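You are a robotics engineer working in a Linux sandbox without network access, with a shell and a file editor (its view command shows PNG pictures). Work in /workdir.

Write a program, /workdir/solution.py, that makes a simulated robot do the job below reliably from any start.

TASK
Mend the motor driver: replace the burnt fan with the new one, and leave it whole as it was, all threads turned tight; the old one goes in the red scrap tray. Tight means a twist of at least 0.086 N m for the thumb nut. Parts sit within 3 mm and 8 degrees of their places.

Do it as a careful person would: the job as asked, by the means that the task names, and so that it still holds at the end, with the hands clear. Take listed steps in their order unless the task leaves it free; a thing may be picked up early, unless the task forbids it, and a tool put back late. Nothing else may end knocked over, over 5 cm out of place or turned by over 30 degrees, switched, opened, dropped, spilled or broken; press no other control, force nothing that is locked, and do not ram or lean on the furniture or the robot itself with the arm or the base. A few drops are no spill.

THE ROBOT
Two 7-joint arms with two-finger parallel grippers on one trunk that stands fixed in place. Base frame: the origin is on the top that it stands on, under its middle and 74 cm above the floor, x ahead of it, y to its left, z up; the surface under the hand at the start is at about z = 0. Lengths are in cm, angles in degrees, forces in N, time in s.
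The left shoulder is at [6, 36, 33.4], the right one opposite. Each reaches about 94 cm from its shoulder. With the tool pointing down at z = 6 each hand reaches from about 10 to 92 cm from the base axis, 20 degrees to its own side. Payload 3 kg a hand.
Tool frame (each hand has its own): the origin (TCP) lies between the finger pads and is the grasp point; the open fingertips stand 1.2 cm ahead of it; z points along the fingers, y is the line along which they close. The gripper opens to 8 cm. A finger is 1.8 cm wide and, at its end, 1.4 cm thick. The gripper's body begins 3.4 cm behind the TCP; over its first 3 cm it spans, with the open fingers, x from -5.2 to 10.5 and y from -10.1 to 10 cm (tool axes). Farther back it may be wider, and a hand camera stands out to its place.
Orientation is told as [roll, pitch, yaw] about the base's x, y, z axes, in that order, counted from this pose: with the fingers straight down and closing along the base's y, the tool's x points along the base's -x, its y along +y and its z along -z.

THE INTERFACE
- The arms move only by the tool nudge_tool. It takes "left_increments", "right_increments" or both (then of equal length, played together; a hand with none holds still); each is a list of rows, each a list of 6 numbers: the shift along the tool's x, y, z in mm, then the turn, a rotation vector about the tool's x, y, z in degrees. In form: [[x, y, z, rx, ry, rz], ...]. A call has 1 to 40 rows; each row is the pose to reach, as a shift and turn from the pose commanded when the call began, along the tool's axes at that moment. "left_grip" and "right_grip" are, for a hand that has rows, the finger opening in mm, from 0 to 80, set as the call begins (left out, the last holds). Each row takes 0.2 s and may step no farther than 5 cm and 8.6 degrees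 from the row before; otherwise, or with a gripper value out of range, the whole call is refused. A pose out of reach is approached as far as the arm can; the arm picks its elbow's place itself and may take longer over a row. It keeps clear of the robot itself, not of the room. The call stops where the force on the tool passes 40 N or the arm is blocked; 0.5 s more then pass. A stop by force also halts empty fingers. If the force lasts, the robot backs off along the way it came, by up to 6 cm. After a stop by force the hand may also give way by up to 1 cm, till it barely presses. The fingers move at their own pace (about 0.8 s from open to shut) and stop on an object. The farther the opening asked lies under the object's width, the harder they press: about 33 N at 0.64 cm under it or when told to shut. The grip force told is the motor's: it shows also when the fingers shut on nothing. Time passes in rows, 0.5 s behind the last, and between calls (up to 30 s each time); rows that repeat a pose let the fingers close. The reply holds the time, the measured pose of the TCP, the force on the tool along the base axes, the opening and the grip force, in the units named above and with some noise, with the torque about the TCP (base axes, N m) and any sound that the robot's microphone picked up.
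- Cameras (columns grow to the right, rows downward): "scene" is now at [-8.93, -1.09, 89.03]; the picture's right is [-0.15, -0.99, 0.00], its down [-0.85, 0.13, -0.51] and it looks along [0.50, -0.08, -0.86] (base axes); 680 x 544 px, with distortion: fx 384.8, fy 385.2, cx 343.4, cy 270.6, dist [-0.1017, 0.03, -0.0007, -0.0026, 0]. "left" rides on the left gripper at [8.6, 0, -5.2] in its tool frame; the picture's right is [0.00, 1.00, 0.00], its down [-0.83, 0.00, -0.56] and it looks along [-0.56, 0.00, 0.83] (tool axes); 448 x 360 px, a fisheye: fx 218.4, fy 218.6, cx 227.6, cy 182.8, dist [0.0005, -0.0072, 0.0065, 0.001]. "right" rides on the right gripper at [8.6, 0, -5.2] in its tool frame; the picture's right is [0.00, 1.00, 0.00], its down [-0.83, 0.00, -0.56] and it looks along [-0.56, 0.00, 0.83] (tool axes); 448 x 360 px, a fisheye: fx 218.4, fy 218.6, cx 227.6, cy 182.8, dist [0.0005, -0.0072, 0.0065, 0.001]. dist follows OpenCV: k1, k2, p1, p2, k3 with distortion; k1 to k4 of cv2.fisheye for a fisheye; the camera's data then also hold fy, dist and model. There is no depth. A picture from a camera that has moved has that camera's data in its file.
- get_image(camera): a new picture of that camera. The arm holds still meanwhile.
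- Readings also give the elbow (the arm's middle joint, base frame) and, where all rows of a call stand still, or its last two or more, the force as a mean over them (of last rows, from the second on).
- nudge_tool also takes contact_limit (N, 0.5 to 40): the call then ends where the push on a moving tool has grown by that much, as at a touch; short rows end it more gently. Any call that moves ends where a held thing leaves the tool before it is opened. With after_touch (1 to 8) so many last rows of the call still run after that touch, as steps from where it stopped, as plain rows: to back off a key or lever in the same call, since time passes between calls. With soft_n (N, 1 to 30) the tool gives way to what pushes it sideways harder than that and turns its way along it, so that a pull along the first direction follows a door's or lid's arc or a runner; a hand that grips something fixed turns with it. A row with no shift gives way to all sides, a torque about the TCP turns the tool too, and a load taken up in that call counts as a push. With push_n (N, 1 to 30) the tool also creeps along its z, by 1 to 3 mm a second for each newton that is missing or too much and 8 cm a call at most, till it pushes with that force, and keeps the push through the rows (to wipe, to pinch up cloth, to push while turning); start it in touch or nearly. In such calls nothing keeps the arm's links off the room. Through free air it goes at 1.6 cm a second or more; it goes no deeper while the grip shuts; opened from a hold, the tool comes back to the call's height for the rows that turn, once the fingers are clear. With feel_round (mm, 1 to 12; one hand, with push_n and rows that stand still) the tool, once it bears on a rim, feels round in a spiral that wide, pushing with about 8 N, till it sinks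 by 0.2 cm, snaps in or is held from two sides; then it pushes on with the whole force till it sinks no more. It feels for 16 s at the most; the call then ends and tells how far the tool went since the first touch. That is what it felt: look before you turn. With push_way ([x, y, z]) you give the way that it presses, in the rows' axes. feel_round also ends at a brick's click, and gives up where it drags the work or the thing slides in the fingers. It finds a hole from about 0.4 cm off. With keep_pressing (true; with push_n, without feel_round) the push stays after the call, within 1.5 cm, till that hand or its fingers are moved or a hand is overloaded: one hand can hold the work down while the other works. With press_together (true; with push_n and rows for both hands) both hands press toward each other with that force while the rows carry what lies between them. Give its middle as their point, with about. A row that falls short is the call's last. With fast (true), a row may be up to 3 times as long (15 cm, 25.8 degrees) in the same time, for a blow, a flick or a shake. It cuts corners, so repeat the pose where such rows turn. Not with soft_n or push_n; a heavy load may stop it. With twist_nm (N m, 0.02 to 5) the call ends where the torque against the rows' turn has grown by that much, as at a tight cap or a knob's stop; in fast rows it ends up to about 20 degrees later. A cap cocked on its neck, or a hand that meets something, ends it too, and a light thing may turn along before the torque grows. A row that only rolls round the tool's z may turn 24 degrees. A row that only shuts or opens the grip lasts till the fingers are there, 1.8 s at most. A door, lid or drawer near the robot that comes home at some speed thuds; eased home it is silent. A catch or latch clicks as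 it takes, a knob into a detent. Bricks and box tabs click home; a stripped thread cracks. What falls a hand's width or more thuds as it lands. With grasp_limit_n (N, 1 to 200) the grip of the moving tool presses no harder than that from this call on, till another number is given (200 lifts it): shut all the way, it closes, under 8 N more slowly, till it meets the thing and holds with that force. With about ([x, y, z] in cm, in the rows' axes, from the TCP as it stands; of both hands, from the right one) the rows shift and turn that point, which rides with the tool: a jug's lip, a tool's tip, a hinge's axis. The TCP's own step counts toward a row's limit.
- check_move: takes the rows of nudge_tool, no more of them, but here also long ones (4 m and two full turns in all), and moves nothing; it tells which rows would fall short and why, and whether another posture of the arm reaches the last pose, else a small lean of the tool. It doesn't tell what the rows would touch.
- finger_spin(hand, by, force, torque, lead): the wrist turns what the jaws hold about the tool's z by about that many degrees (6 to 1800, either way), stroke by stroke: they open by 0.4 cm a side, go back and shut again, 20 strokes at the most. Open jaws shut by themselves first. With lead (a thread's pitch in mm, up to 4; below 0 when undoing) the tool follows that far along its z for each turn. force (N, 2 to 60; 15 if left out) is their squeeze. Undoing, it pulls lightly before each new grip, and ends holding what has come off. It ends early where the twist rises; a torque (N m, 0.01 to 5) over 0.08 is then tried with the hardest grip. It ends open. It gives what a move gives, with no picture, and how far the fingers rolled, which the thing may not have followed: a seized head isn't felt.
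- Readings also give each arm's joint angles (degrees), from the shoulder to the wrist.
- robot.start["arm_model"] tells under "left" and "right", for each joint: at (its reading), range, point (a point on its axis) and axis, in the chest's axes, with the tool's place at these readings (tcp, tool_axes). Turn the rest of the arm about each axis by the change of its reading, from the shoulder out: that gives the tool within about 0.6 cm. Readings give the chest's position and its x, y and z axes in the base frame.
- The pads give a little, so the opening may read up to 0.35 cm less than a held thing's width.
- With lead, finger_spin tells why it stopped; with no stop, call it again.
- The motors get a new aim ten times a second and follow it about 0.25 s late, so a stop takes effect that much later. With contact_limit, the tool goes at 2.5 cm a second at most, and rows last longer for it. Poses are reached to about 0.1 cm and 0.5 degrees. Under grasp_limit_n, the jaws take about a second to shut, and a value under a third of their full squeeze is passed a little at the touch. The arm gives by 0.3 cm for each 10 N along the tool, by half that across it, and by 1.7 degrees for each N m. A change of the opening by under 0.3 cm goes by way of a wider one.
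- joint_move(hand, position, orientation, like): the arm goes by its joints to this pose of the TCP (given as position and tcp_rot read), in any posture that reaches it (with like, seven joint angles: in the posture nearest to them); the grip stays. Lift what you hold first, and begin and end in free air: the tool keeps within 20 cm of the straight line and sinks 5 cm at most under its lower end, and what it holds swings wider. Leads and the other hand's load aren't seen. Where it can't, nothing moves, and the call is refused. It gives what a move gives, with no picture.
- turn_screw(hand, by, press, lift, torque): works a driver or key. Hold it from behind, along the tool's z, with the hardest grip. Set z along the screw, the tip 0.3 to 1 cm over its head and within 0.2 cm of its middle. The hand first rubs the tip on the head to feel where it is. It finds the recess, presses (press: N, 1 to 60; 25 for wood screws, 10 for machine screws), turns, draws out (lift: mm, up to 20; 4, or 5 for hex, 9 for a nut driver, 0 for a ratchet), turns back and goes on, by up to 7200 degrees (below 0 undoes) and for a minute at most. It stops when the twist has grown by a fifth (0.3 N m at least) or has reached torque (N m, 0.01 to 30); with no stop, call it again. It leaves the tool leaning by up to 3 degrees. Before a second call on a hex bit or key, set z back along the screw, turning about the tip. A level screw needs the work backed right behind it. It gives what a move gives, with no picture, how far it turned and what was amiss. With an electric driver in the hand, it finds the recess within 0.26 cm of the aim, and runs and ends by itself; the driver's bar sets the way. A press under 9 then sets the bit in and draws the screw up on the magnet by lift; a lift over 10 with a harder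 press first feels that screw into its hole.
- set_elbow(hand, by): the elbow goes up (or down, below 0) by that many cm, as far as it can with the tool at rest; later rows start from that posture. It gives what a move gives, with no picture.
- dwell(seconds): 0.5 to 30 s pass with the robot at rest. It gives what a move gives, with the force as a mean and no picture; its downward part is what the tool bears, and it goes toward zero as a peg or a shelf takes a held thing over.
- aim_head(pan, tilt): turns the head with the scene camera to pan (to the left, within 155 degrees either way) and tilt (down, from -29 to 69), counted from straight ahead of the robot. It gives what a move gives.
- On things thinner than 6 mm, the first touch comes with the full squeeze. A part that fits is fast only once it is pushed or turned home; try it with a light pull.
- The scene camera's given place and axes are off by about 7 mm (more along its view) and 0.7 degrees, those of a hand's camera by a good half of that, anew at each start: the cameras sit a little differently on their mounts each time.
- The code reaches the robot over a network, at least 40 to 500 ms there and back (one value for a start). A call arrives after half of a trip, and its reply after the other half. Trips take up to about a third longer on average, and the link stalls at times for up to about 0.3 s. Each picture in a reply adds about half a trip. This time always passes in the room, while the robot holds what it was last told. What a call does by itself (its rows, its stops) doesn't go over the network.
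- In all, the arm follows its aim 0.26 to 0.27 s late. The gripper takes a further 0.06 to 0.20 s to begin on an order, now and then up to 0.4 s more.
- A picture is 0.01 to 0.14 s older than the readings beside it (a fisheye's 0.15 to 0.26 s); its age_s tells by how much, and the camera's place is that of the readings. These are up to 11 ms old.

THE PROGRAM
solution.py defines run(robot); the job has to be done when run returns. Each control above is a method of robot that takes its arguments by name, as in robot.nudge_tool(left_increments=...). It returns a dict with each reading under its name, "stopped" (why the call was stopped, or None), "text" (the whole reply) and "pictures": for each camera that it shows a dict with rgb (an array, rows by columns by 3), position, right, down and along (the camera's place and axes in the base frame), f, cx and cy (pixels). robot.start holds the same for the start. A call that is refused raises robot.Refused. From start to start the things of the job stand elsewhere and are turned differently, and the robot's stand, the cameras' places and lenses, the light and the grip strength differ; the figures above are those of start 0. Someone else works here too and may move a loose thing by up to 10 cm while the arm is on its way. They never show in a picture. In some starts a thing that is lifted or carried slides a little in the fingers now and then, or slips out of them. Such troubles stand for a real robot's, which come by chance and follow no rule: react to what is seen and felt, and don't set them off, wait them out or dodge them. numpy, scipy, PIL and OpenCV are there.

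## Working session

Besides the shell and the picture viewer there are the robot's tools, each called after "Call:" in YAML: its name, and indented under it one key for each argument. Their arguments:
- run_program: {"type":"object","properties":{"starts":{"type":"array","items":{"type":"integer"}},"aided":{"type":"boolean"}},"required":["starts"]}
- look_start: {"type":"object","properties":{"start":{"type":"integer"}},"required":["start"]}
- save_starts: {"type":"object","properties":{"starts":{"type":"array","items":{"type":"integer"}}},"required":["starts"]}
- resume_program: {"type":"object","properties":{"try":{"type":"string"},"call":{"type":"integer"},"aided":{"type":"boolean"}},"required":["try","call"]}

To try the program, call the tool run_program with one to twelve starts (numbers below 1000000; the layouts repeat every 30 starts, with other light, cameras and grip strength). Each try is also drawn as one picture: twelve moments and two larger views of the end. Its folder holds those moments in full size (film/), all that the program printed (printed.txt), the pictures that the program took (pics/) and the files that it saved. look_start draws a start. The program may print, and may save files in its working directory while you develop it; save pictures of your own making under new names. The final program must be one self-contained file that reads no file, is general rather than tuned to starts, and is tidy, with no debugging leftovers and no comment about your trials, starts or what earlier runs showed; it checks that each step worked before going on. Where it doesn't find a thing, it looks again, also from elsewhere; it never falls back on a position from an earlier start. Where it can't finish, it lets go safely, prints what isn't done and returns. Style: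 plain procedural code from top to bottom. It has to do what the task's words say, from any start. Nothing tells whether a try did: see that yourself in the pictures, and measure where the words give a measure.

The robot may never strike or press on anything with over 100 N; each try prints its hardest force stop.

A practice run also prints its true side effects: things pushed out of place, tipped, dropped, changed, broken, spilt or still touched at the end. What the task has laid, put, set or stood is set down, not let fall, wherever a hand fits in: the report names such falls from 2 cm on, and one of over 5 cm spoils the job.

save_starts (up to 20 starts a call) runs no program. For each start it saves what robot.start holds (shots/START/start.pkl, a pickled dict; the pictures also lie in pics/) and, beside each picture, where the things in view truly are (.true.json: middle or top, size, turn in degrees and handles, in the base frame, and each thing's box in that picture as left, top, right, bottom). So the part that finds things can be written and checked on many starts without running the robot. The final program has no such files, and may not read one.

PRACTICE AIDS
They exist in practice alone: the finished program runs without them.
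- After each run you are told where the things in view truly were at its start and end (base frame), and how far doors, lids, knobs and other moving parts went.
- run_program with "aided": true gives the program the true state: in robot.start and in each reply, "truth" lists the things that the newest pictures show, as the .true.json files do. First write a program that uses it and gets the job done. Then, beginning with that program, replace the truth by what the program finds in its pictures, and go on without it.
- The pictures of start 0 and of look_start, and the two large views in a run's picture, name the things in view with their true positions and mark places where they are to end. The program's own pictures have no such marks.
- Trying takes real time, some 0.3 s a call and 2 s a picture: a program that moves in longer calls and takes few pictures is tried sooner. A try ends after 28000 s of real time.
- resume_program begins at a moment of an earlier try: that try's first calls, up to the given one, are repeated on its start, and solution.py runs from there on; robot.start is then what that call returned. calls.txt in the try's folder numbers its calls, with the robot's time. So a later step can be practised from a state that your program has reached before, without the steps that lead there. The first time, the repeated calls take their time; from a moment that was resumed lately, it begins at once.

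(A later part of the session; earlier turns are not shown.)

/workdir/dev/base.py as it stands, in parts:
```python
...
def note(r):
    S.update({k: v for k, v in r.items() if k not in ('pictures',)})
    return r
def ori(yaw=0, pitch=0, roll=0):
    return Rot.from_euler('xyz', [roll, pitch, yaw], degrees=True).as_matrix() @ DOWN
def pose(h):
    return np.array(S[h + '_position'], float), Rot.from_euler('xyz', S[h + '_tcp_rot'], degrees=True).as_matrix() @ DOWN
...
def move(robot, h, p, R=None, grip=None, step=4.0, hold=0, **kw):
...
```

```bash
cd /workdir; cat dev/base.py > solution.py; cat >> solution.py <<'EOF'
def run(robot):
    note(robot.start)
    h='left'
    move(robot,h,[55,8,34])
    r=move(robot,h,[25.1,-1.7,34])
    r=move(robot,h,[25.1,-1.7,16],ori(0))
    c=np.zeros(3); p0=pose(h)[0]
    def st(d,n=1,hold=1,**kw):
        nonlocal c
        rows=[[float(d[0]*(i+1)/n),float(d[1]*(i+1)/n),float(d[2]*(i+1)/n),0,0,0] for i in range(n)]
        r=note(robot.nudge_tool(left_increments=rows+[rows[-1]]*hold,**kw))
        c=c+np.array(d)*[-1,1,-1]
        print(d,n,'err',np.round((pose(h)[0]-p0)*10-c,1),r['left_tcp_rot'],r['left_joint angles'],r['time_s'])
    for i in range(4): st([0,0,0])
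    for i in range(6): st([0.3,0,0])
    for i in range(6): st([-0.3,0,0])
    for i in range(6): st([0,0.3,0])
    for i in range(6): st([0,-0.3,0])
    for i in range(5): st([0,0,2])
    for i in range(5): st([0,0,-2])
    for i in range(3):
        st([0,0,20],4); st([0,0,-20],4)
    for i in range(3):
        st([0,0,20],4,contact_limit=5); st([0,0,-20],4)
    for i in range(3):
        r=note(robot.dwell(seconds=2)); print('dwell',np.round((pose(h)[0]-p0)*10-c,1),r['left_ft_force'],r['left_ft_torque'])
EOF
```

```text
(no output)
```

Call:
run_program:
  starts: [0]
  aided: true

```text
start 0: the program ran to its end; ended at 68 s after 56 calls; force stops 0; side effects: none; picture: runs/006_start0/film.png
truly, at the start (base frame, cm): new fan middle [21.9, 11.7, 1.0], turned 51.0 degrees; dust filter middle [27.1, -3.7, 7.4], turned -90.0 degrees; fan guard middle [27.1, -3.7, 8.3], turned -90.0 degrees; thumb nut middle [25.1, -1.7, 9.5], turned -90.0 degrees; thumb nut middle [29.1, -5.7, 9.5], turned -90.0 degrees; burnt fan middle [26.7, -3.7, 6.0], turned -90.0 degrees; red scrap tray top [26.2, -28.9, 0.4], turned -84.0 degrees; motor driver leaflet middle [47.8, -6.3, 13.3], turned -92.0 degrees; motor driver middle [26.0, -1.2, 4.8], turned -90.0 degrees; new fan rotor middle [21.6, 12.0, 1.0], turned to -0.0 degrees (shut 0.0, open 360.0); spares tray middle [25.6, 25.4, 0.7], turned -65.0 degrees; scrap tray middle [26.2, -28.9, 1.5], turned -84.0 degrees
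truly, at the end (base frame, cm): new fan middle [21.9, 11.7, 1.0], turned 51.0 degrees; dust filter middle [27.1, -3.7, 7.4], turned -90.0 degrees; fan guard middle [27.1, -3.7, 8.3], turned -90.0 degrees; thumb nut middle [29.1, -5.7, 9.5], turned -90.0 degrees; burnt fan middle [26.7, -3.7, 6.0], turned -90.0 degrees; red scrap tray top [26.2, -28.9, 0.4], turned -84.0 degrees; motor driver middle [26.0, -1.2, 4.8], turned -90.0 degrees; new fan rotor middle [21.6, 12.0, 1.0], turned to -0.0 degrees (shut 0.0, open 360.0); motor driver leaflet middle [47.8, -6.3, 13.3], turned -92.0 degrees; scrap tray middle [26.2, -28.9, 1.5], turned -84.0 degrees; spares tray middle [25.6, 25.4, 0.7], turned -65.0 degrees
truly, parts that move: new fan rotor turns from 0 (shut) to 360 (open) degrees: -0 at the start, -0 to -0 on the way, -0 at the end
6] [0.0, 0.0, 0.0] [33.8, -3.3, 30.0, 151.8, 3.2, 31.1, 61.0] 31.0
[0, -0.3, 0] 1 err [ 1.2  0.3 -2.6] [0.0, 0.0, 0.0] [33.8, -3.3, 30.0, 151.8, 3.2, 31.1, 61.0] 31.9
[0, 0, 2] 1 err [ 0.8  0.1 -2. ] [0.0, 0.0, 0.0] [33.8, -3.0, 30.0, 151.9, 3.0, 30.8, 61.2] 32.9
[0, 0, 2] 1 err [ 0.9 -0.1 -2.1] [0.0, 0.0, 0.0] [33.7, -2.7, 30.0, 151.9, 2.6, 30.4, 61.5] 33.9
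[0, 0, 2] 1 err [ 0.8  0.1 -2.1] [0.0, 0.0, 0.0] [33.7, -2.3, 30.0, 152.0, 2.3, 30.1, 61.7] 34.9
[0, 0, 2] 1 err [ 0.4 -0.8 -3.3] [0.0, 0.0, 0.0] [33.6, -1.6, 30.1, 151.9, 1.7, 29.6, 62.2] 35.8
[0, 0, 2] 1 err [ 0.6 -0.8 -2.1] [0.0, 0.0, 0.0] [33.6, -1.5, 30.1, 151.9, 1.5, 29.4, 62.4] 36.8
[0, 0, -2] 1 err [ 0.3  0.2 -2. ] [0.0, 0.0, 0.0] [33.6, -2.0, 30.0, 152.0, 2.0, 29.7, 62.0] 37.8
[0, 0, -2] 1 err [ 0.6  0.1 -2.2] [0.0, 0.0, 0.0] [33.7, -2.3, 30.1, 152.0, 2.3, 30.0, 61.7] 38.7
[0, 0, -2] 1 err [ 0.4  0.1 -2. ] [0.0, 0.0, 0.0] [33.7, -2.7, 30.0, 151.9, 2.7, 30.4, 61.5] 39.7
[0, 0, -2] 1 err [ 0.5  0.2 -2. ] [0.0, 0.0, 0.0] [33.8, -3.0, 30.0, 151.9, 3.0, 30.8, 61.2] 40.7
[0, 0, -2] 1 err [ 0.5  0.2 -2.2] [0.0, 0.0, 0.0] [33.9, -3.4, 30.0, 151.9, 3.3, 31.1, 61.0] 41.6
[0, 0, 20] 4 err [ 0.2 -0.6 -1.8] [0.0, 0.0, 0.0] [33.3, 0.4, 30.0, 152.0, -0.4, 27.6, 63.8] 43.2
[0, 0, -20] 4 err [ 0.5  0.  -2.8] [0.0, 0.0, 0.0] [33.7, -3.3, 30.1, 151.9, 3.2, 31.0, 61.1] 44.8
[0, 0, 20] 4 err [ 1.  -0.1 -3.3] [0.0, 0.0, 0.0] [33.2, 0.6, 30.0, 152.0, -0.7, 27.4, 63.8] 46.4
[0, 0, -20] 4 err [ 0.2 -0.5 -2.7] [0.0, 0.0, 0.0] [33.7, -3.2, 30.3, 151.8, 3.2, 31.0, 61.2] 47.9
[0, 0, 20] 4 err [ 0.9 -0.2 -2.3] [0.0, 0.0, 0.0] [33.1, 0.4, 30.2, 152.0, -0.4, 27.6, 63.7] 49.5
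[0, 0, -20] 4 err [ 1.2 -0.3 -1.6] [0.0, 0.0, 0.0] [33.6, -3.4, 30.3, 151.7, 3.3, 31.3, 61.0] 51.1
[0, 0, 20] 4 err [ 0.2 -0.9 -2.3] [0.0, 0.0, 0.0] [33.1, 0.4, 30.3, 152.0, -0.5, 27.6, 63.8] 52.6
[0, 0, -20] 4 err [ 0.4  0.6 -2.1] [0.0, 0.0, 0.0] [33.5, -3.5, 30.4, 151.9, 3.4, 31.1, 60.9] 54.2
[0, 0, 20] 4 err [ 0.2  0.  -2.4] [0.0, 0.0, 0.0] [33.0, 0.4, 30.4, 152.1, -0.4, 27.6, 63.7] 55.8
[0, 0, -20] 4 err [ 1.  -0.7 -2.6] [0.0, 0.0, 0.0] [33.4, -3.2, 30.5, 151.7, 3.1, 31.1, 61.1] 57.3
[0, 0, 20] 4 err [ 0.9 -0.2 -2.4] [0.0, 0.0, 0.0] [32.9, 0.4, 30.4, 152.1, -0.5, 27.6, 63.7] 58.9
[0, 0, -20] 4 err [ 0.8 -0.3 -1.8] [0.0, 0.0, 0.0] [33.3, -3.3, 30.6, 151.7, 3.3, 31.2, 61.0] 60.5
dwell [ 0.8 -0.3 -1.8] [-0.5, 0.6, 0.2] [0.01, 0.03, -0.02]
dwell [ 0.8 -0.3 -1.8] [0.0, -0.9, 0.2] [0.0, 0.0, 0.01]
dwell [ 0.8 -0.3 -1.8] [0.7, 0.0, 0.3] [0.0, -0.02, -0.03]
```

```bash
cd /workdir; R=$(ls -d runs/* | tail -1); cat $R/printed.txt
```

```text
move->[55  8 34] t 1.0 [54.97, 8.03, 34.01] [0.0, -0.1, 0.0] F [0.7, -0.2, 0.5] T [0.04, -0.01, 0.02] gap 8.01 0.0 stop None []
move->[25.1 -1.7 34. ] t 3.2 [25.19, -1.59, 34.02] [0.1, -0.2, 0.1] F [-0.1, -0.9, -0.6] T [0.02, 0.01, -0.02] gap 8.01 0.0 stop None []
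move->[25.1 -1.7 16. ] t 4.8 [24.9, -1.83, 16.26] [0.1, 0.1, 0.0] F [-0.2, 0.2, -0.3] T [-0.02, 0.02, -0.02] gap 8.01 0.1 stop None []
[0, 0, 0] 1 err [0.1 0.1 0.1] [0.0, 0.0, 0.0] [34.0, -3.8, 30.0, 151.8, 3.6, 31.5, 60.8] 5.7
[0, 0, 0] 1 err [0.  0.1 0.1] [0.0, 0.0, 0.0] [34.0, -3.8, 30.0, 151.8, 3.6, 31.5, 60.8] 6.7
[0, 0, 0] 1 err [0.1 0.1 0.1] [0.0, 0.0, 0.0] [34.0, -3.8, 30.0, 151.8, 3.6, 31.5, 60.8] 7.7
[0, 0, 0] 1 err [0.1 0.1 0.1] [0.0, 0.0, 0.0] [34.0, -3.8, 30.0, 151.8, 3.6, 31.5, 60.8] 8.6
[0.3, 0, 0] 1 err [ 0.2 -0.6 -1.4] [0.0, 0.0, 0.0] [34.0, -3.5, 30.1, 151.8, 3.3, 31.3, 61.1] 9.6
[0.3, 0, 0] 1 err [ 0.5 -0.6 -1.3] [0.0, 0.0, 0.0] [34.0, -3.5, 30.0, 151.8, 3.3, 31.3, 61.1] 10.6
[0.3, 0, 0] 1 err [ 0.8 -0.6 -1.3] [0.0, 0.0, 0.0] [34.0, -3.5, 30.0, 151.8, 3.3, 31.3, 61.1] 11.5
[0.3, 0, 0] 1 err [-0.2 -0.4 -2.3] [0.0, 0.0, 0.0] [34.0, -3.4, 30.1, 151.9, 3.3, 31.1, 61.3] 12.5
[0.3, 0, 0] 1 err [ 0.2 -0.4 -2.3] [0.0, 0.0, 0.0] [34.0, -3.4, 30.1, 151.9, 3.3, 31.1, 61.3] 13.5
[0.3, 0, 0] 1 err [ 0.5 -0.4 -2.3] [0.0, 0.0, 0.0] [34.0, -3.4, 30.1, 151.9, 3.3, 31.1, 61.3] 14.4
[-0.3, 0, 0] 1 err [ 0.2 -0.4 -2.3] [0.0, 0.0, 0.0] [34.0, -3.4, 30.1, 151.9, 3.3, 31.1, 61.3] 15.4
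[-0.3, 0, 0] 1 err [-0.1 -0.4 -2.3] [0.0, 0.0, 0.0] [34.0, -3.4, 30.1, 151.9, 3.3, 31.1, 61.3] 16.4
[-0.3, 0, 0] 1 err [ 0.7 -0.8 -2.1] [0.0, 0.0, 0.0] [33.9, -3.3, 30.1, 151.8, 3.2, 31.1, 61.2] 17.4
[-0.3, 0, 0] 1 err [ 0.4 -0.8 -2.1] [0.0, 0.0, 0.0] [33.9, -3.3, 30.1, 151.8, 3.2, 31.1, 61.2] 18.3
[-0.3, 0, 0] 1 err [ 0.1 -0.8 -2.1] [0.0, 0.0, 0.0] [33.9, -3.3, 30.1, 151.8, 3.2, 31.1, 61.2] 19.3
[-0.3, 0, 0] 1 err [-0.2 -0.8 -2.1] [0.0, 0.0, 0.0] [33.9, -3.3, 30.1, 151.8, 3.2, 31.1, 61.2] 20.3
[0, 0.3, 0] 1 err [ 1.2 -0.2 -2.4] [0.0, 0.0, 0.0] [33.8, -3.3, 30.0, 151.8, 3.2, 31.1, 61.0] 21.2
[0, 0.3, 0] 1 err [ 1.1 -0.5 -2.4] [0.0, 0.0, 0.0] [33.8, -3.3, 30.0, 151.8, 3.2, 31.1, 61.0] 22.2
[0, 0.3, 0] 1 err [ 1.1 -0.8 -2.4] [0.0, 0.0, 0.0] [33.8, -3.3, 30.0, 151.8, 3.2, 31.1, 61.0] 23.2
[0, 0.3, 0] 1 err [ 1.  -1.1 -1.3] [0.0, 0.0, 0.0] [33.9, -3.5, 29.9, 151.8, 3.3, 31.3, 60.9] 24.1
[0, 0.3, 0] 1 err [ 1.1 -0.3 -2.7] [0.0, 0.0, 0.0] [33.8, -3.4, 29.9, 152.0, 3.3, 31.0, 60.9] 25.1
[0, 0.3, 0] 1 err [ 1.1 -0.6 -2.6] [0.0, 0.0, 0.0] [33.8, -3.4, 29.9, 152.0, 3.3, 31.0, 60.9] 26.1
[0, -0.3, 0] 1 err [ 1.1 -0.3 -2.6] [0.0, 0.0, 0.0] [33.8, -3.4, 29.9, 152.0, 3.3, 31.0, 60.9] 27.1
[0, -0.3, 0] 1 err [ 1.1  0.  -2.6] [0.0, 0.0, 0.0] [33.8, -3.4, 29.9, 152.0, 3.3, 31.0, 60.9] 28.1
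[0, -0.3, 0] 1 err [ 1.1  0.3 -2.6] [0.0, 0.0, 0.0] [33.8, -3.4, 29.9, 152.0, 3.3, 31.0, 60.9] 29.0
[0, -0.3, 0] 1 err [ 1.1 -0.3 -2.6] [0.0, 0.0, 0.0] [33.8, -3.3, 30.0, 151.8, 3.2, 31.1, 61.0] 30.0
[0, -0.3, 0] 1 err [ 1.2  0.  -2.6] [0.0, 0.0, 0.0] [33.8, -3.3, 30.0, 151.8, 3.2, 31.1, 61.0] 31.0
[0, -0.3, 0] 1 err [ 1.2  0.3 -2.6] [0.0, 0.0, 0.0] [33.8, -3.3, 30.0, 151.8, 3.2, 31.1, 61.0] 31.9
[0, 0, 2] 1 err [ 0.8  0.1 -2. ] [0.0, 0.0, 0.0] [33.8, -3.0, 30.0, 151.9, 3.0, 30.8, 61.2] 32.9
[0, 0, 2] 1 err [ 0.9 -0.1 -2.1] [0.0, 0.0, 0.0] [33.7, -2.7, 30.0, 151.9, 2.6, 30.4, 61.5] 33.9
[0, 0, 2] 1 err [ 0.8  0.1 -2.1] [0.0, 0.0, 0.0] [33.7, -2.3, 30.0, 152.0, 2.3, 30.1, 61.7] 34.9
[0, 0, 2] 1 err [ 0.4 -0.8 -3.3] [0.0, 0.0, 0.0] [33.6, -1.6, 30.1, 151.9, 1.7, 29.6, 62.2] 35.8
[0, 0, 2] 1 err [ 0.6 -0.8 -2.1] [0.0, 0.0, 0.0] [33.6, -1.5, 30.1, 151.9, 1.5, 29.4, 62.4] 36.8
[0, 0, -2] 1 err [ 0.3  0.2 -2. ] [0.0, 0.0, 0.0] [33.6, -2.0, 30.0, 152.0, 2.0, 29.7, 62.0] 37.8
[0, 0, -2] 1 err [ 0.6  0.1 -2.2] [0.0, 0.0, 0.0] [33.7, -2.3, 30.1, 152.0, 2.3, 30.0, 61.7] 38.7
[0, 0, -2] 1 err [ 0.4  0.1 -2. ] [0.0, 0.0, 0.0] [33.7, -2.7, 30.0, 151.9, 2.7, 30.4, 61.5] 39.7
[0, 0, -2] 1 err [ 0.5  0.2 -2. ] [0.0, 0.0, 0.0] [33.8, -3.0, 30.0, 151.9, 3.0, 30.8, 61.2] 40.7
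[0, 0, -2] 1 err [ 0.5  0.2 -2.2] [0.0, 0.0, 0.0] [33.9, -3.4, 30.0, 151.9, 3.3, 31.1, 61.0] 41.6
[0, 0, 20] 4 err [ 0.2 -0.6 -1.8] [0.0, 0.0, 0.0] [33.3, 0.4, 30.0, 152.0, -0.4, 27.6, 63.8] 43.2
[0, 0, -20] 4 err [ 0.5  0.  -2.8] [0.0, 0.0, 0.0] [33.7, -3.3, 30.1, 151.9, 3.2, 31.0, 61.1] 44.8
[0, 0, 20] 4 err [ 1.  -0.1 -3.3] [0.0, 0.0, 0.0] [33.2, 0.6, 30.0, 152.0, -0.7, 27.4, 63.8] 46.4
[0, 0, -20] 4 err [ 0.2 -0.5 -2.7] [0.0, 0.0, 0.0] [33.7, -3.2, 30.3, 151.8, 3.2, 31.0, 61.2] 47.9
[0, 0, 20] 4 err [ 0.9 -0.2 -2.3] [0.0, 0.0, 0.0] [33.1, 0.4, 30.2, 152.0, -0.4, 27.6, 63.7] 49.5
[0, 0, -20] 4 err [ 1.2 -0.3 -1.6] [0.0, 0.0, 0.0] [33.6, -3.4, 30.3, 151.7, 3.3, 31.3, 61.0] 51.1
[0, 0, 20] 4 err [ 0.2 -0.9 -2.3] [0.0, 0.0, 0.0] [33.1, 0.4, 30.3, 152.0, -0.5, 27.6, 63.8] 52.6
[0, 0, -20] 4 err [ 0.4  0.6 -2.1] [0.0, 0.0, 0.0] [33.5, -3.5, 30.4, 151.9, 3.4, 31.1, 60.9] 54.2
[0, 0, 20] 4 err [ 0.2  0.  -2.4] [0.0, 0.0, 0.0] [33.0, 0.4, 30.4, 152.1, -0.4, 27.6, 63.7] 55.8
[0, 0, -20] 4 err [ 1.  -0.7 -2.6] [0.0, 0.0, 0.0] [33.4, -3.2, 30.5, 151.7, 3.1, 31.1, 61.1] 57.3
[0, 0, 20] 4 err [ 0.9 -0.2 -2.4] [0.0, 0.0, 0.0] [32.9, 0.4, 30.4, 152.1, -0.5, 27.6, 63.7] 58.9
[0, 0, -20] 4 err [ 0.8 -0.3 -1.8] [0.0, 0.0, 0.0] [33.3, -3.3, 30.6, 151.7, 3.3, 31.2, 61.0] 60.5
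dwell [ 0.8 -0.3 -1.8] [-0.5, 0.6, 0.2] [0.01, 0.03, -0.02]
dwell [ 0.8 -0.3 -1.8] [0.0, -0.9, 0.2] [0.0, 0.0, 0.01]
dwell [ 0.8 -0.3 -1.8] [0.7, 0.0, 0.3] [0.0, -0.02, -0.03]
```

```bash
cd /workdir; cat > dev/base.py <<'EOF'
import numpy as np, cv2, json, pickle
from scipy.spatial.transform import Rotation as Rot
DOWN = np.diag([-1.0, 1.0, -1.0])
S = {}; CMD = {}; TRUTH = {}
def note(r):
    S.update({k: v for k, v in r.items() if k not in ('pictures',)})
    return r
def ori(yaw=0, pitch=0, roll=0):
    return Rot.from_euler('xyz', [roll, pitch, yaw], degrees=True).as_matrix() @ DOWN
def pose(h):
    return np.array(S[h + '_position'], float), Rot.from_euler('xyz', S[h + '_tcp_rot'], degrees=True).as_matrix() @ DOWN
def sync(h): CMD[h] = pose(h)
def rows_to(h, p, R, step=4.0, turn=8.0):
    if h not in CMD: sync(h)
    p0, R0 = CMD[h]
    d = R0.T @ (np.array(p) - p0) * 10
    rv = Rot.from_matrix(R0.T @ R).as_rotvec(degrees=True)
    n = int(max(1, np.ceil(np.linalg.norm(d) / (step * 10)), np.ceil(np.linalg.norm(rv) / turn)))
    return [[float(v) for v in np.r_[d, rv] * (i + 1) / n] for i in range(n)]
def move(robot, h, p, R=None, grip=None, step=4.0, hold=1, quiet=False, **kw):
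    if h not in CMD: sync(h)
    if R is None: R = CMD[h][1]
    p = np.array(p, float)
    rows = rows_to(h, p, R, step)
    rows += [rows[-1]] * hold
    a = {h + '_increments': rows}
    if grip is not None: a[h + '_grip'] = grip
    r = note(robot.nudge_tool(**a, **kw))
    CMD[h] = (p, R)
    if r['stopped'] or 'push_n' in kw or 'soft_n' in kw or np.linalg.norm(pose(h)[0] - p) > 0.25: sync(h)
    if not quiet: show(h, r, 'move->%s' % np.round(p, 2))
    return r
def show(h, r, tag=''):
    print(tag, 't', r['time_s'], r[h + '_position'], r[h + '_tcp_rot'], 'F', r[h + '_ft_force'], 'T', r[h + '_ft_torque'], 'gap', r[h + '_finger_gap'], r[h + '_finger_force'], extra(r))
def exact(robot, h, p, R=None, grip=None, n=3):
    p = np.array(p, float)
    if R is None: R = CMD[h][1]
    errs = []; rots = []
    for i in range(n):
        t = p + [0, 0, 0.25 * (n - i)]
        move(robot, h, t, R, grip if i == 0 else None, quiet=True)
        errs.append(pose(h)[0] - CMD[h][0]); rots.append(Rot.from_matrix(pose(h)[1] @ CMD[h][1].T).as_rotvec())
    CMD[h] = (CMD[h][0] + np.median(errs, 0), Rot.from_rotvec(np.median(rots, 0)).as_matrix() @ CMD[h][1])
    return move(robot, h, p, R)
def grip(robot, h, g, **kw):
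    r = note(robot.nudge_tool(**{h + '_increments': [[0] * 6] * 2, h + '_grip': g}, **kw)); show(h, r, 'grip %s' % g); return r
def extra(r):
    return ' / '.join(l for l in r['text'].split('\n') if not l.startswith(('left_', 'right_', 'chest', 'head', 'time_s', 'left joints', 'right joints')))
def pic(robot, c, tag=''):
    r = robot.get_image(camera=c)
    print('   pic', tag, ' '.join('%s%s y%s t%s;' % (t['name'], t.get('centre'), t.get('yaw'), t.get('tilt')) for t in r.get('truth', []) if 'tray' not in t['name'] and 'leafl' not in t['name'] and 'rotor' not in t['name']))
    TRUTH['last'] = r.get('truth', [])
    return r
def true(name, near=None):
    c = [t for t in TRUTH['last'] if t['name'] == name]
    if near is not None: c.sort(key=lambda t: np.linalg.norm(np.array(t['centre'][:2]) - near[:2]))
    return c[0]
def up(robot, h, z, **kw):
    p = CMD[h][0].copy(); p[2] = z
    return move(robot, h, p, **kw)
EOF
cat dev/base.py > solution.py; cat >> solution.py <<'EOF'
def park(robot,h,xy,z,g,yaw=0):
    up(robot,h,14)
    move(robot,h,[xy[0],xy[1],14],ori(yaw))
    move(robot,h,[xy[0],xy[1],z+1],ori(yaw))
    move(robot,h,[xy[0],xy[1],z-0.5],step=0.2,contact_limit=3)
    grip(robot,h,g)
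    up(robot,h,6); pic(robot,h,'parked')
    up(robot,h,14)
def looks(robot,h,tag):
    for p,yaw in (([27,-3.7,12],0),([30,-3.7,14],0),([27,-3.7,12],-90)):
        move(robot,h,p,ori(yaw),grip=80,quiet=True); pic(robot,h,tag)
def run(robot):
    note(robot.start)
    h='left'; sync(h)
    up(robot,h,14); pic(robot,h,'nut held')
    park(robot,h,[34,22],1.4,32)
    exact(robot,h,[29,-5.7,12],ori(0),grip=32)
    exact(robot,h,[29,-5.7,10.25],ori(0))
    r=note(robot.finger_spin(hand=h,by=-1800,lead=-0.7,force=30)); show(h,r,'spin'); sync(h)
    r=note(robot.finger_spin(hand=h,by=-1800,lead=-0.7,force=30)); show(h,r,'spin'); sync(h)
    pic(robot,h)
    park(robot,h,[34,17],1.4,32)
    looks(robot,h,'nonuts')
    g=true('fan guard'); c=g['centre']; yaw=g['yaw']+90
    exact(robot,h,[c[0],c[1],9.3],ori(yaw),grip=62)
    pic(robot,h); grip(robot,h,0); pic(robot,h)
    up(robot,h,10.8,step=0.3,contact_limit=10); pic(robot,h,'guard held')
    up(robot,h,14); pic(robot,h,'guard held')
    park(robot,h,[40,32],1.4,62)
    looks(robot,h,'filter top')
    exact(robot,h,[c[0],c[1],10.5],ori(yaw),grip=62)
    exact(robot,h,[c[0],c[1],8.4],ori(yaw),grip=62)
    pic(robot,h); grip(robot,h,0); pic(robot,h)
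    up(robot,h,10.8,step=0.3,contact_limit=10); pic(robot,h,'filter held')
    up(robot,h,14); pic(robot,h,'filter held')
    park(robot,h,[40,43],1.4,62)
    looks(robot,h,'burnt top')
    exact(robot,h,[c[0],c[1],10.5],ori(yaw),grip=62)
    exact(robot,h,[c[0],c[1],6.8],ori(yaw),grip=62)
    pic(robot,h); grip(robot,h,0); pic(robot,h)
    for z in (7.1,7.4,7.7,8.2):
        up(robot,h,z,step=0.15,contact_limit=20); pic(robot,h,'burnt held')
    up(robot,h,12,step=0.5,contact_limit=10); pic(robot,h,'burnt held')
    up(robot,h,14); pic(robot,h,'burnt held')
    park(robot,h,[26.2,-28.9],2.2,62)
    looks(robot,h,'bare')
EOF
```

```text
(no output)
```

Call:
resume_program:
  try: "005_start0"
  call: 24
  aided: true

```text
start 0: the program crashed; ended at 401 s after 50 calls; force stops 1, the hardest at 40 N; side effects: driver was pushed out of place; driver guard is still touched; picture: runs/007_start0/film.png
truly, at the start (base frame, cm): new fan middle [21.9, 11.7, 1.0], turned 51.0 degrees; dust filter middle [27.1, -3.7, 7.4], turned -90.0 degrees; fan guard middle [27.1, -3.7, 8.3], turned -90.0 degrees; thumb nut middle [25.1, -1.7, 9.5], turned -90.0 degrees; thumb nut middle [29.1, -5.7, 9.5], turned -90.0 degrees; burnt fan middle [26.7, -3.7, 6.0], turned -90.0 degrees; red scrap tray top [26.2, -28.9, 0.4], turned -84.0 degrees; motor driver leaflet middle [47.8, -6.3, 13.3], turned -92.0 degrees; motor driver middle [26.0, -1.2, 4.8], turned -90.0 degrees; new fan rotor middle [21.6, 12.0, 1.0], turned to -0.0 degrees (shut 0.0, open 360.0); spares tray middle [25.6, 25.4, 0.7], turned -65.0 degrees; scrap tray middle [26.2, -28.9, 1.5], turned -84.0 degrees
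truly, at the end (base frame, cm): new fan middle [21.7, 12.2, 1.0], turned 56.0 degrees; dust filter middle [40.3, 31.2, 7.5], turned -75.0 degrees; fan guard middle [40.9, 31.7, 8.7], turned -90.0 degrees; thumb nut middle [34.2, 22.7, 0.7], turned 98.0 degrees; thumb nut middle [42.9, 29.7, 9.9], turned -46.0 degrees; burnt fan middle [39.9, 31.1, 6.0], turned -75.0 degrees; red scrap tray top [26.2, -28.9, 0.4], turned -84.0 degrees; motor driver middle [38.7, 33.3, 4.8], turned -75.0 degrees; spares tray middle [23.3, 32.1, 0.7], turned -44.0 degrees; new fan rotor middle [21.3, 12.4, 1.0], turned to -1.1 degrees (shut 0.0, open 360.0); motor driver leaflet middle [48.0, -6.2, 13.3], turned -92.0 degrees; scrap tray middle [26.2, -28.9, 1.5], turned -84.0 degrees
truly, parts that move: new fan rotor turns from 0 (shut) to 360 (open) degrees: -0 at the start, -1.1 to -0 on the way, -1.1 at the end
driver[25.9, -1.2, 4.8] y-90.0 t0;
move->[27.  -3.7 10.8] t 392.8 [26.99, -3.74, 9.67] [0.5, 0.1, 0.1] F [1.5, -3.4, -7.5] T [0.17, 0.13, -0.02] gap 4.94 33.3 stopped in row 4 (left hand): the force on the tool changed by as much as was asked; the commanded pose now lies on the row's line, as far along as the tool got
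   pic guard held new fan[21.9, 11.7, 1.0] y51.0 t0; dust filter[27.0, -3.7, 7.5] y-90.0 t0; fan guard[27.0, -3.7, 8.7] y-90.0 t1; thumb nut[34.4, 21.8, 0.9] y78.0 t47; thumb nut[29.0, -5.7, 9.8] y-52.0 t0; burnt fan[26.6, -3.7, 6.0] y-90.0 t0; motor driver[26.0, -1.2, 4.8] y-90.0 t0;
move->[26.99 -3.74 14.  ] t 394.8 [27.16, -3.76, 14.1] [-0.1, 0.0, 0.1] F [-0.8, 0.3, -17.9] T [-0.11, 0.15, -0.02] gap 4.94 33.1 
   pic guard held new fan[21.9, 11.7, 1.0] y51.0 t0; dust filter[27.5, -4.0, 11.2] y-94.0 t19; fan guard[27.2, -3.7, 13.2] y-90.0 t0; thumb nut[34.4, 21.8, 0.9] y78.0 t47; thumb nut[28.9, -5.4, 14.4] y-53.0 t19; burnt fan[27.4, -4.4, 9.8] y-94.0 t19; motor driver[27.1, -2.4, 7.9] y-94.0 t19;
move->[26.99 -3.74 14.  ] t 396.6 [27.13, -3.75, 14.12] [-0.1, -0.1, 0.1] F [-0.3, -0.9, -17.6] T [-0.05, 0.06, 0.03] gap 4.94 32.6 
move->[40. 32. 14.] t 399.4 [40.01, 32.03, 13.79] [-0.3, -0.5, -0.1] F [0.5, -0.7, -17.5] T [0.04, 0.03, 0.01] gap 4.94 32.8 
move->[40.  32.   2.4] t 400.5 [40.89, 31.71, 9.41] [-0.9, -1.1, 0.0] F [0.5, 0.4, -1.1] T [0.0, 0.04, -0.02] gap 4.95 33.4 stops so far: 1, the hardest at 40 N / stopped in row 3 (left hand): the force on the tool passed its limit at 40 N (the readings are from after the stop); the commanded pose is now the measured one
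Traceback (most recent call last):
  File "solution.py", line 89, in run
    park(robot,h,[40,32],1.4,62)
    ~~~~^^^^^^^^^^^^^^^^^^^^^^^^
  File "solution.py", line 65, in park
    move(robot,h,[xy[0],xy[1],z-0.5],step=0.2,contact_limit=3)
    ~~~~^^^^^^^^^^^^^^^^^^^^^^^^^^^^^^^^^^^^^^^^^^^^^^^^^^^^^^
  File "solution.py", line 28, in move
    r = note(robot.nudge_tool(**a, **kw))
             ~~~~~~~~~~~~~~~~^^^^^^^^^^^
Refused: the rows must be a list of 1 to 40 entries
```

```bash
cd /workdir; R=$(ls -d runs/* | tail -1); cut -c1-420 $R/printed.txt | head -40; cat $R/calls.txt | tr '\n' ';'; ls $R/pics/*.png | tr '\n' ' '
```

```text
move->[25.12 -1.6  14.  ] t 206.9 [25.12, -1.6, 13.95] [0.5, -1.3, 30.3] F [0.4, 1.1, -0.4] T [0.03, -0.01, -0.01] gap 1.97 32.7 
   pic nut held new fan[21.9, 11.7, 1.0] y51.0 t0; dust filter[27.0, -3.7, 7.4] y-90.0 t0; fan guard[27.0, -3.7, 8.3] y-90.0 t0; thumb nut[25.1, -1.6, 13.2] y119.0 t2; thumb nut[29.0, -5.7, 9.5] y-90.0 t0; burnt fan[26.6, -3.7, 6.0] y-90.0 t0; motor driver[25.9, -1.2, 4.8] y-90.0 t0;
move->[25.12 -1.6  14.  ] t 207.9 [25.12, -1.6, 13.94] [0.5, -1.3, 30.3] F [-0.4, -0.2, -0.6] T [-0.03, 0.0, 0.0] gap 1.97 33.3 
move->[34. 22. 14.] t 210.1 [33.7, 22.1, 13.88] [0.0, 0.1, 0.1] F [0.8, 0.2, 0.0] T [-0.02, 0.03, -0.01] gap 1.97 33.0 
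move->[34.  22.   2.4] t 211.5 [34.42, 21.81, 2.61] [0.1, 0.1, 0.1] F [0.1, -0.4, 6.3] T [0.05, 0.06, 0.07] gap 1.96 33.4 
move->[34.  22.   0.9] t 212.2 [34.41, 21.82, 2.62] [0.0, 0.2, 0.1] F [0.2, 0.8, 1.2] T [-0.03, -0.01, -0.01] gap 1.96 33.3 stopped in row 1 (left hand): the force on the tool changed by as much as was asked; the commanded pose now lies on the row's line, as far along as the tool got
grip 32 t 213.7 [34.51, 21.83, 2.62] [0.0, 0.2, 0.1] F [0.0, 0.0, -0.1] T [0.0, 0.0, -0.01] gap 3.25 0.0 
move->[34.41 21.82  6.  ] t 214.7 [34.3, 21.84, 6.03] [-0.1, -0.1, 0.0] F [-0.2, 0.5, 0.1] T [0.02, 0.04, 0.02] gap 3.25 0.0 
   pic parked new fan[21.9, 11.7, 1.0] y51.0 t0; dust filter[27.0, -3.7, 7.4] y-90.0 t0; fan guard[27.0, -3.7, 8.3] y-90.0 t0; thumb nut[34.4, 21.8, 0.9] y78.0 t47; thumb nut[29.0, -5.7, 9.5] y-90.0 t0; burnt fan[26.6, -3.7, 6.0] y-90.0 t0; motor driver[25.9, -1.2, 4.8] y-90.0 t0;
move->[34.41 21.82 14.  ] t 216.1 [34.15, 21.79, 13.88] [0.0, -0.1, 0.1] F [-0.8, 0.0, 0.0] T [0.0, -0.02, 0.03] gap 3.25 0.0 
move->[29.  -5.7 12. ] t 221.2 [29.03, -5.77, 12.02] [0.0, 0.0, 0.0] F [-0.7, -0.5, 0.9] T [0.0, -0.03, -0.03] gap 3.25 0.0 
move->[29.   -5.7  10.25] t 225.1 [29.05, -5.76, 10.2] [0.0, -0.1, 0.0] F [-0.1, -0.3, 0.2] T [0.02, -0.03, 0.03] gap 3.25 0.1 
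spin t 296.1 [29.05, -5.68, 10.41] [-0.2, 0.2, 39.7] F [0.6, 0.7, 0.4] T [0.0, 0.01, -0.01] gap 3.14 0.0 fingers rolled: -940.0 / strokes: 6
spin t 366.7 [28.95, -5.72, 10.55] [-0.1, -0.2, 40.0] F [0.0, -0.2, -0.4] T [0.01, -0.02, -0.03] gap 3.15 0.2 fingers rolled: -900.0 / strokes: 6
   pic  new fan[21.9, 11.7, 1.0] y51.0 t0; dust filter[27.0, -3.7, 7.5] y-90.0 t0; fan guard[27.0, -3.7, 8.4] y-90.0 t0; thumb nut[34.4, 21.8, 0.9] y78.0 t47; thumb nut[29.0, -5.7, 9.8] y-52.0 t0; burnt fan[26.6, -3.7, 6.0] y-90.0 t0; motor driver[25.9, -1.2, 4.8] y-90.0 t0;
move->[28.95 -5.72 14.  ] t 367.8 [29.02, -5.72, 14.13] [-0.1, -0.2, 40.0] F [-0.3, -0.3, 0.1] T [0.01, -0.02, -0.02] gap 3.15 0.0 
move->[34. 17. 14.] t 369.8 [33.87, 16.99, 14.07] [0.0, 0.0, -0.1] F [-0.2, 0.9, 0.0] T [0.01, 0.02, -0.01] gap 3.15 0.2 
move->[34.  17.   2.4] t 371.1 [33.81, 16.88, 2.33] [0.0, 0.0, 0.0] F [-0.2, 0.3, 0.1] T [-0.02, 0.01, -0.01] gap 3.15 0.1 
move->[34.  17.   0.9] t 373.5 [34.02, 16.97, 1.25] [0.0, 0.0, 0.0] F [-0.2, 0.5, 1.0] T [-0.01, -0.01, 0.0] gap 3.15 0.1 stopped in row 9 (left hand): the force on the tool changed by as much as was asked; the commanded pose now lies on the row's line, as far along as the tool got
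grip 32 t 374.5 [34.01, 16.98, 1.25] [0.0, 0.0, 0.0] F [0.1, 0.3, 1.0] T [0.02, -0.01, 0.01] gap 3.15 0.0 
move->[34.02 16.97  6.  ] t 375.7 [33.94, 17.0, 5.93] [0.0, 0.0, 0.0] F [-0.4, 0.3, 0.2] T [0.0, 0.01, 0.01] gap 3.15 0.0 
   pic parked new fan[21.9, 11.7, 1.0] y51.0 t0; dust filter[27.0, -3.7, 7.5] y-90.0 t0; fan guard[27.0, -3.7, 8.4] y-90.0 t0; thumb nut[34.4, 21.8, 0.9] y78.0 t47; thumb nut[29.0, -5.7, 9.8] y-52.0 t0; burnt fan[26.6, -3.7, 6.0] y-90.0 t0; motor driver[25.9, -1.2, 4.8] y-90.0 t0;
move->[34.02 16.97 14.  ] t 377.1 [33.99, 16.94, 13.96] [0.0, 0.0, 0.0] F [0.3, 0.3, -1.1] T [-0.02, -0.01, -0.03] gap 3.15 0.0 
   pic nonuts new fan[21.9, 11.7, 1.0] y51.0 t0; dust filter[27.0, -3.7, 7.5] y-90.0 t0; fan guard[27.0, -3.7, 8.4] y-90.0 t0; thumb nut[34.4, 21.8, 0.9] y78.0 t47; thumb nut[29.0, -5.7, 9.8] y-52.0 t0; burnt fan[26.6, -3.7, 6.0] y-90.0 t0; motor driver[25.9, -1.2, 4.8] y-90.0 t0;
   pic nonuts new fan[21.9, 11.7, 1.0] y51.0 t0; dust filter[27.0, -3.7, 7.5] y-90.0 t0; fan guard[27.0, -3.7, 8.4] y-90.0 t0; thumb nut[34.4, 21.8, 0.9] y78.0 t47; thumb nut[29.0, -5.7, 9.8] y-52.0 t0; burnt fan[26.6, -3.7, 6.0] y-90.0 t0; motor driver[25.9, -1.2, 4.8] y-90.0 t0;
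   pic nonuts new fan[21.9, 11.7, 1.0] y51.0 t0; dust filter[27.0, -3.7, 7.5] y-90.0 t0; fan guard[27.0, -3.7, 8.4] y-90.0 t0; thumb nut[34.4, 21.8, 0.9] y78.0 t47; thumb nut[29.0, -5.7, 9.8] y-52.0 t0; burnt fan[26.6, -3.7, 6.0] y-90.0 t0; motor driver[25.9, -1.2, 4.8] y-90.0 t0;
move->[27.  -3.7  9.3] t 389.5 [27.02, -3.81, 9.31] [0.0, -0.3, 0.1] F [0.2, -0.1, -0.2] T [-0.03, 0.0, 0.03] gap 6.22 0.1 
   pic  new fan[21.9, 11.7, 1.0] y51.0 t0; dust filter[27.0, -3.7, 7.5] y-90.0 t0; fan guard[27.0, -3.7, 8.4] y-90.0 t0; thumb nut[34.4, 21.8, 0.9] y78.0 t47; thumb nut[29.0, -5.7, 9.8] y-52.0 t0; burnt fan[26.6, -3.7, 6.0] y-90.0 t0; motor driver[25.9, -1.2, 4.8] y-90.0 t0;
grip 0 t 391.3 [27.02, -3.74, 9.31] [0.1, -0.3, 0.0] F [-0.5, 0.2, 0.1] T [0.02, -0.03, 0.0] gap 4.94 33.1 
   pic  new fan[21.9, 11.7, 1.0] y51.0 t0; dust filter[27.0, -3.7, 7.5] y-90.0 t0; fan guard[27.0, -3.7, 8.4] y-90.0 t0; thumb nut[34.4, 21.8, 0.9] y78.0 t47; thumb nut[29.0, -5.7, 9.8] y-52.0 t0; burnt fan[26.6, -3.7, 6.0] y-90.0 t0; motor driver[25.9, -1.2, 4.8] y-90.0 t0;
move->[27.  -3.7 10.8] t 392.8 [26.99, -3.74, 9.67] [0.5, 0.1, 0.1] F [1.5, -3.4, -7.5] T [0.17, 0.13, -0.02] gap 4.94 33.3 stopped in row 4 (left hand): the force on the tool changed by as much as was asked; the commanded pose now lies on the row's line, as far along as the tool got
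   pic guard held new fan[21.9, 11.7, 1.0] y51.0 t0; dust filter[27.0, -3.7, 7.5] y-90.0 t0; fan guard[27.0, -3.7, 8.7] y-90.0 t1; thumb nut[34.4, 21.8, 0.9] y78.0 t47; thumb nut[29.0, -5.7, 9.8] y-52.0 t0; burnt fan[26.6, -3.7, 6.0] y-90.0 t0; motor driver[26.0, -1.2, 4.8] y-90.0 t0;
move->[26.99 -3.74 14.  ] t 394.8 [27.16, -3.76, 14.1] [-0.1, 0.0, 0.1] F [-0.8, 0.3, -17.9] T [-0.11, 0.15, -0.02] gap 4.94 33.1 
   pic guard held new fan[21.9, 11.7, 1.0] y51.0 t0; dust filter[27.5, -4.0, 11.2] y-94.0 t19; fan guard[27.2, -3.7, 13.2] y-90.0 t0; thumb nut[34.4, 21.8, 0.9] y78.0 t47; thumb nut[28.9, -5.4, 14.4] y-53.0 t19; burnt fan[27.4, -4.4, 9.8] y-94.0 t19; motor driver[27.1, -2.4, 7.9] y-94.0 t19;
move->[26.99 -3.74 14.  ] t 396.6 [27.13, -3.75, 14.12] [-0.1, -0.1, 0.1] F [-0.3, -0.9, -17.6] T [-0.05, 0.06, 0.03] gap 4.94 32.6 
move->[40. 32. 14.] t 399.4 [40.01, 32.03, 13.79] [-0.3, -0.5, -0.1] F [0.5, -0.7, -17.5] T [0.04, 0.03, 0.01] gap 4.94 32.8 
move->[40.  32.   2.4] t 400.5 [40.89, 31.71, 9.41] [-0.9, -1.1, 0.0] F [0.5, 0.4, -1.1] T [0.0, 0.04, -0.02] gap 4.95 33.4 stops so far: 1, the hardest at 40 N / stopped in row 3 (left hand): the force on the tool passed its limit at 40 N (the readings are from after the stop); the commanded pose is now the measured one
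Traceback (most recent call last):
1 1.0 s nudge_tool;2 3.2 s nudge_tool;3 5.1 s nudge_tool;4 6.1 s nudge_tool;5 7.0 s nudge_tool;6 8.0 s nudge_tool;7 9.0 s nudge_tool;8 9.9 s nudge_tool;9 10.0 s get_image;10 11.0 s nudge_tool;11 11.9 s nudge_tool;12 12.9 s nudge_tool;13 13.9 s nudge_tool;14 14.9 s nudge_tool;15 15.8 s nudge_tool;16 15.9 s get_image;17 73.1 s finger_spin;18 73.1 s get_image;19 130.8 s finger_spin;20 130.8 s get_image;21 188.6 s finger_spin;22 188.6 s get_image;23 205.8 s finger_spin;24 205.9 s get_image;25 206.9 s nudge_tool;26 206.9 s get_image;27 207.9 s nudge_tool;28 210.1 s nudge_tool;29 211.5 s nudge_tool;30 212.2 s nudge_tool;31 213.7 s nudge_tool;32 214.7 s nudge_tool;33 214.8 s get_image;34 216.1 s nudge_tool;35 218.3 s nudge_tool;36 219.2 s nudge_tool;37 220.2 s nudge_tool;38 221.2 s nudge_tool;39 222.2 s nudge_tool;40 223.1 s nudge_tool;41 224.1 s nudge_tool;42 225.1 s nudge_tool;43 296.1 s finger_spin;44 366.7 s finger_spin;45 366.8 s get_image;46 367.8 s nudge_tool;47 369.8 s nudge_tool;48 371.1 s nudge_tool;49 373.5 s nudge_tool;50 374.5 s nudge_tool;51 375.7 s nudge_tool;52 375.7 s get_image;53 377.1 s nudge_tool;54 379.0 s nudge_tool;55 379.1 s get_image;56 380.1 s nudge_tool;57 380.1 s get_image;58 383.4 s nudge_tool;59 383.4 s get_image;60 386.6 s nudge_tool;61 387.6 s nudge_tool;62 388.6 s nudge_tool;63 389.5 s nudge_tool;64 389.6 s get_image;65 391.3 s nudge_tool;66 391.4 s get_image;67 392.8 s nudge_tool;68 392.8 s get_image;69 394.8 s nudge_tool;70 394.8 s get_image;71 396.6 s nudge_tool;72 399.4 s nudge_tool;73 400.5 s nudge_tool;runs/007_start0/pics/031_left.png runs/007_start0/pics/033_left.png runs/007_start0/pics/040_left.png runs/007_start0/pics/055_left.png runs/007_start0/pics/062_left.png runs/007_start0/pics/065_left.png runs/007_start0/pics/067_left.png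 runs/007_start0/pics/069_left.png runs/007_start0/pics/075_left.png runs/007_start0/pics/077_left.png runs/007_start0/pics/079_left.png runs/007_start0/pics/081_left.png 
```

```bash
cd /workdir; cat dev/base.py > solution.py; cat >> solution.py <<'EOF'
def park(robot,h,xy,z,g,yaw=0):
    up(robot,h,14)
    move(robot,h,[xy[0],xy[1],14],ori(yaw))
    move(robot,h,[xy[0],xy[1],z+1],ori(yaw))
    move(robot,h,[xy[0],xy[1],z-0.5],step=0.2,contact_limit=3)
    grip(robot,h,g)
    up(robot,h,6); pic(robot,h,'parked')
    up(robot,h,14)
def looks(robot,h,tag):
    for p,yaw in (([27,-3.7,12],0),([30,-3.7,14],0),([27,-3.7,12],-90)):
        move(robot,h,p,ori(yaw),grip=80,quiet=True); pic(robot,h,tag)
    move(robot,h,[27,-3.7,12],ori(0),quiet=True)
def run(robot):
    note(robot.start)
    h='left'; sync(h)
    for i in range(4):
        r=note(robot.finger_spin(hand=h,by=-1800,lead=-0.7,force=30)); show(h,r,'spin'); sync(h)
        if r['stopped']: break
    pic(robot,h)
    park(robot,h,[32,14],1.4,32)
    looks(robot,h,'nonuts')
    g=true('fan guard'); c=g['centre']; yaw=g['yaw']+90
    exact(robot,h,[c[0],c[1],9.3],ori(yaw),grip=62)
    grip(robot,h,0); pic(robot,h)
    r=up(robot,h,10.8,step=0.3,contact_limit=10); pic(robot,h,'guard held')
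    if r['stopped']: return
    up(robot,h,14); pic(robot,h,'guard held')
    park(robot,h,[40,33],1.4,62)
    looks(robot,h,'filter top')
    exact(robot,h,[c[0],c[1],8.4],ori(yaw),grip=62)
    grip(robot,h,0); pic(robot,h)
    r=up(robot,h,10.8,step=0.3,contact_limit=10); pic(robot,h,'filter held')
    if r['stopped']: return
    up(robot,h,14); pic(robot,h,'filter held')
    park(robot,h,[40,44],1.4,62)
    looks(robot,h,'burnt top')
    exact(robot,h,[c[0],c[1],6.8],ori(yaw),grip=62)
    grip(robot,h,0); pic(robot,h)
    for z in (7.1,7.4,7.7,8.2):
        r=up(robot,h,z,step=0.15,contact_limit=14)
        if r['stopped']: return
    pic(robot,h,'burnt held')
    r=up(robot,h,12,step=0.5,contact_limit=10); pic(robot,h,'burnt held')
    if r['stopped']: return
    up(robot,h,14); pic(robot,h,'burnt held')
    park(robot,h,[26.2,-28.9],2.2,62)
    looks(robot,h,'bare')
EOF
```

```text
(no output)
```

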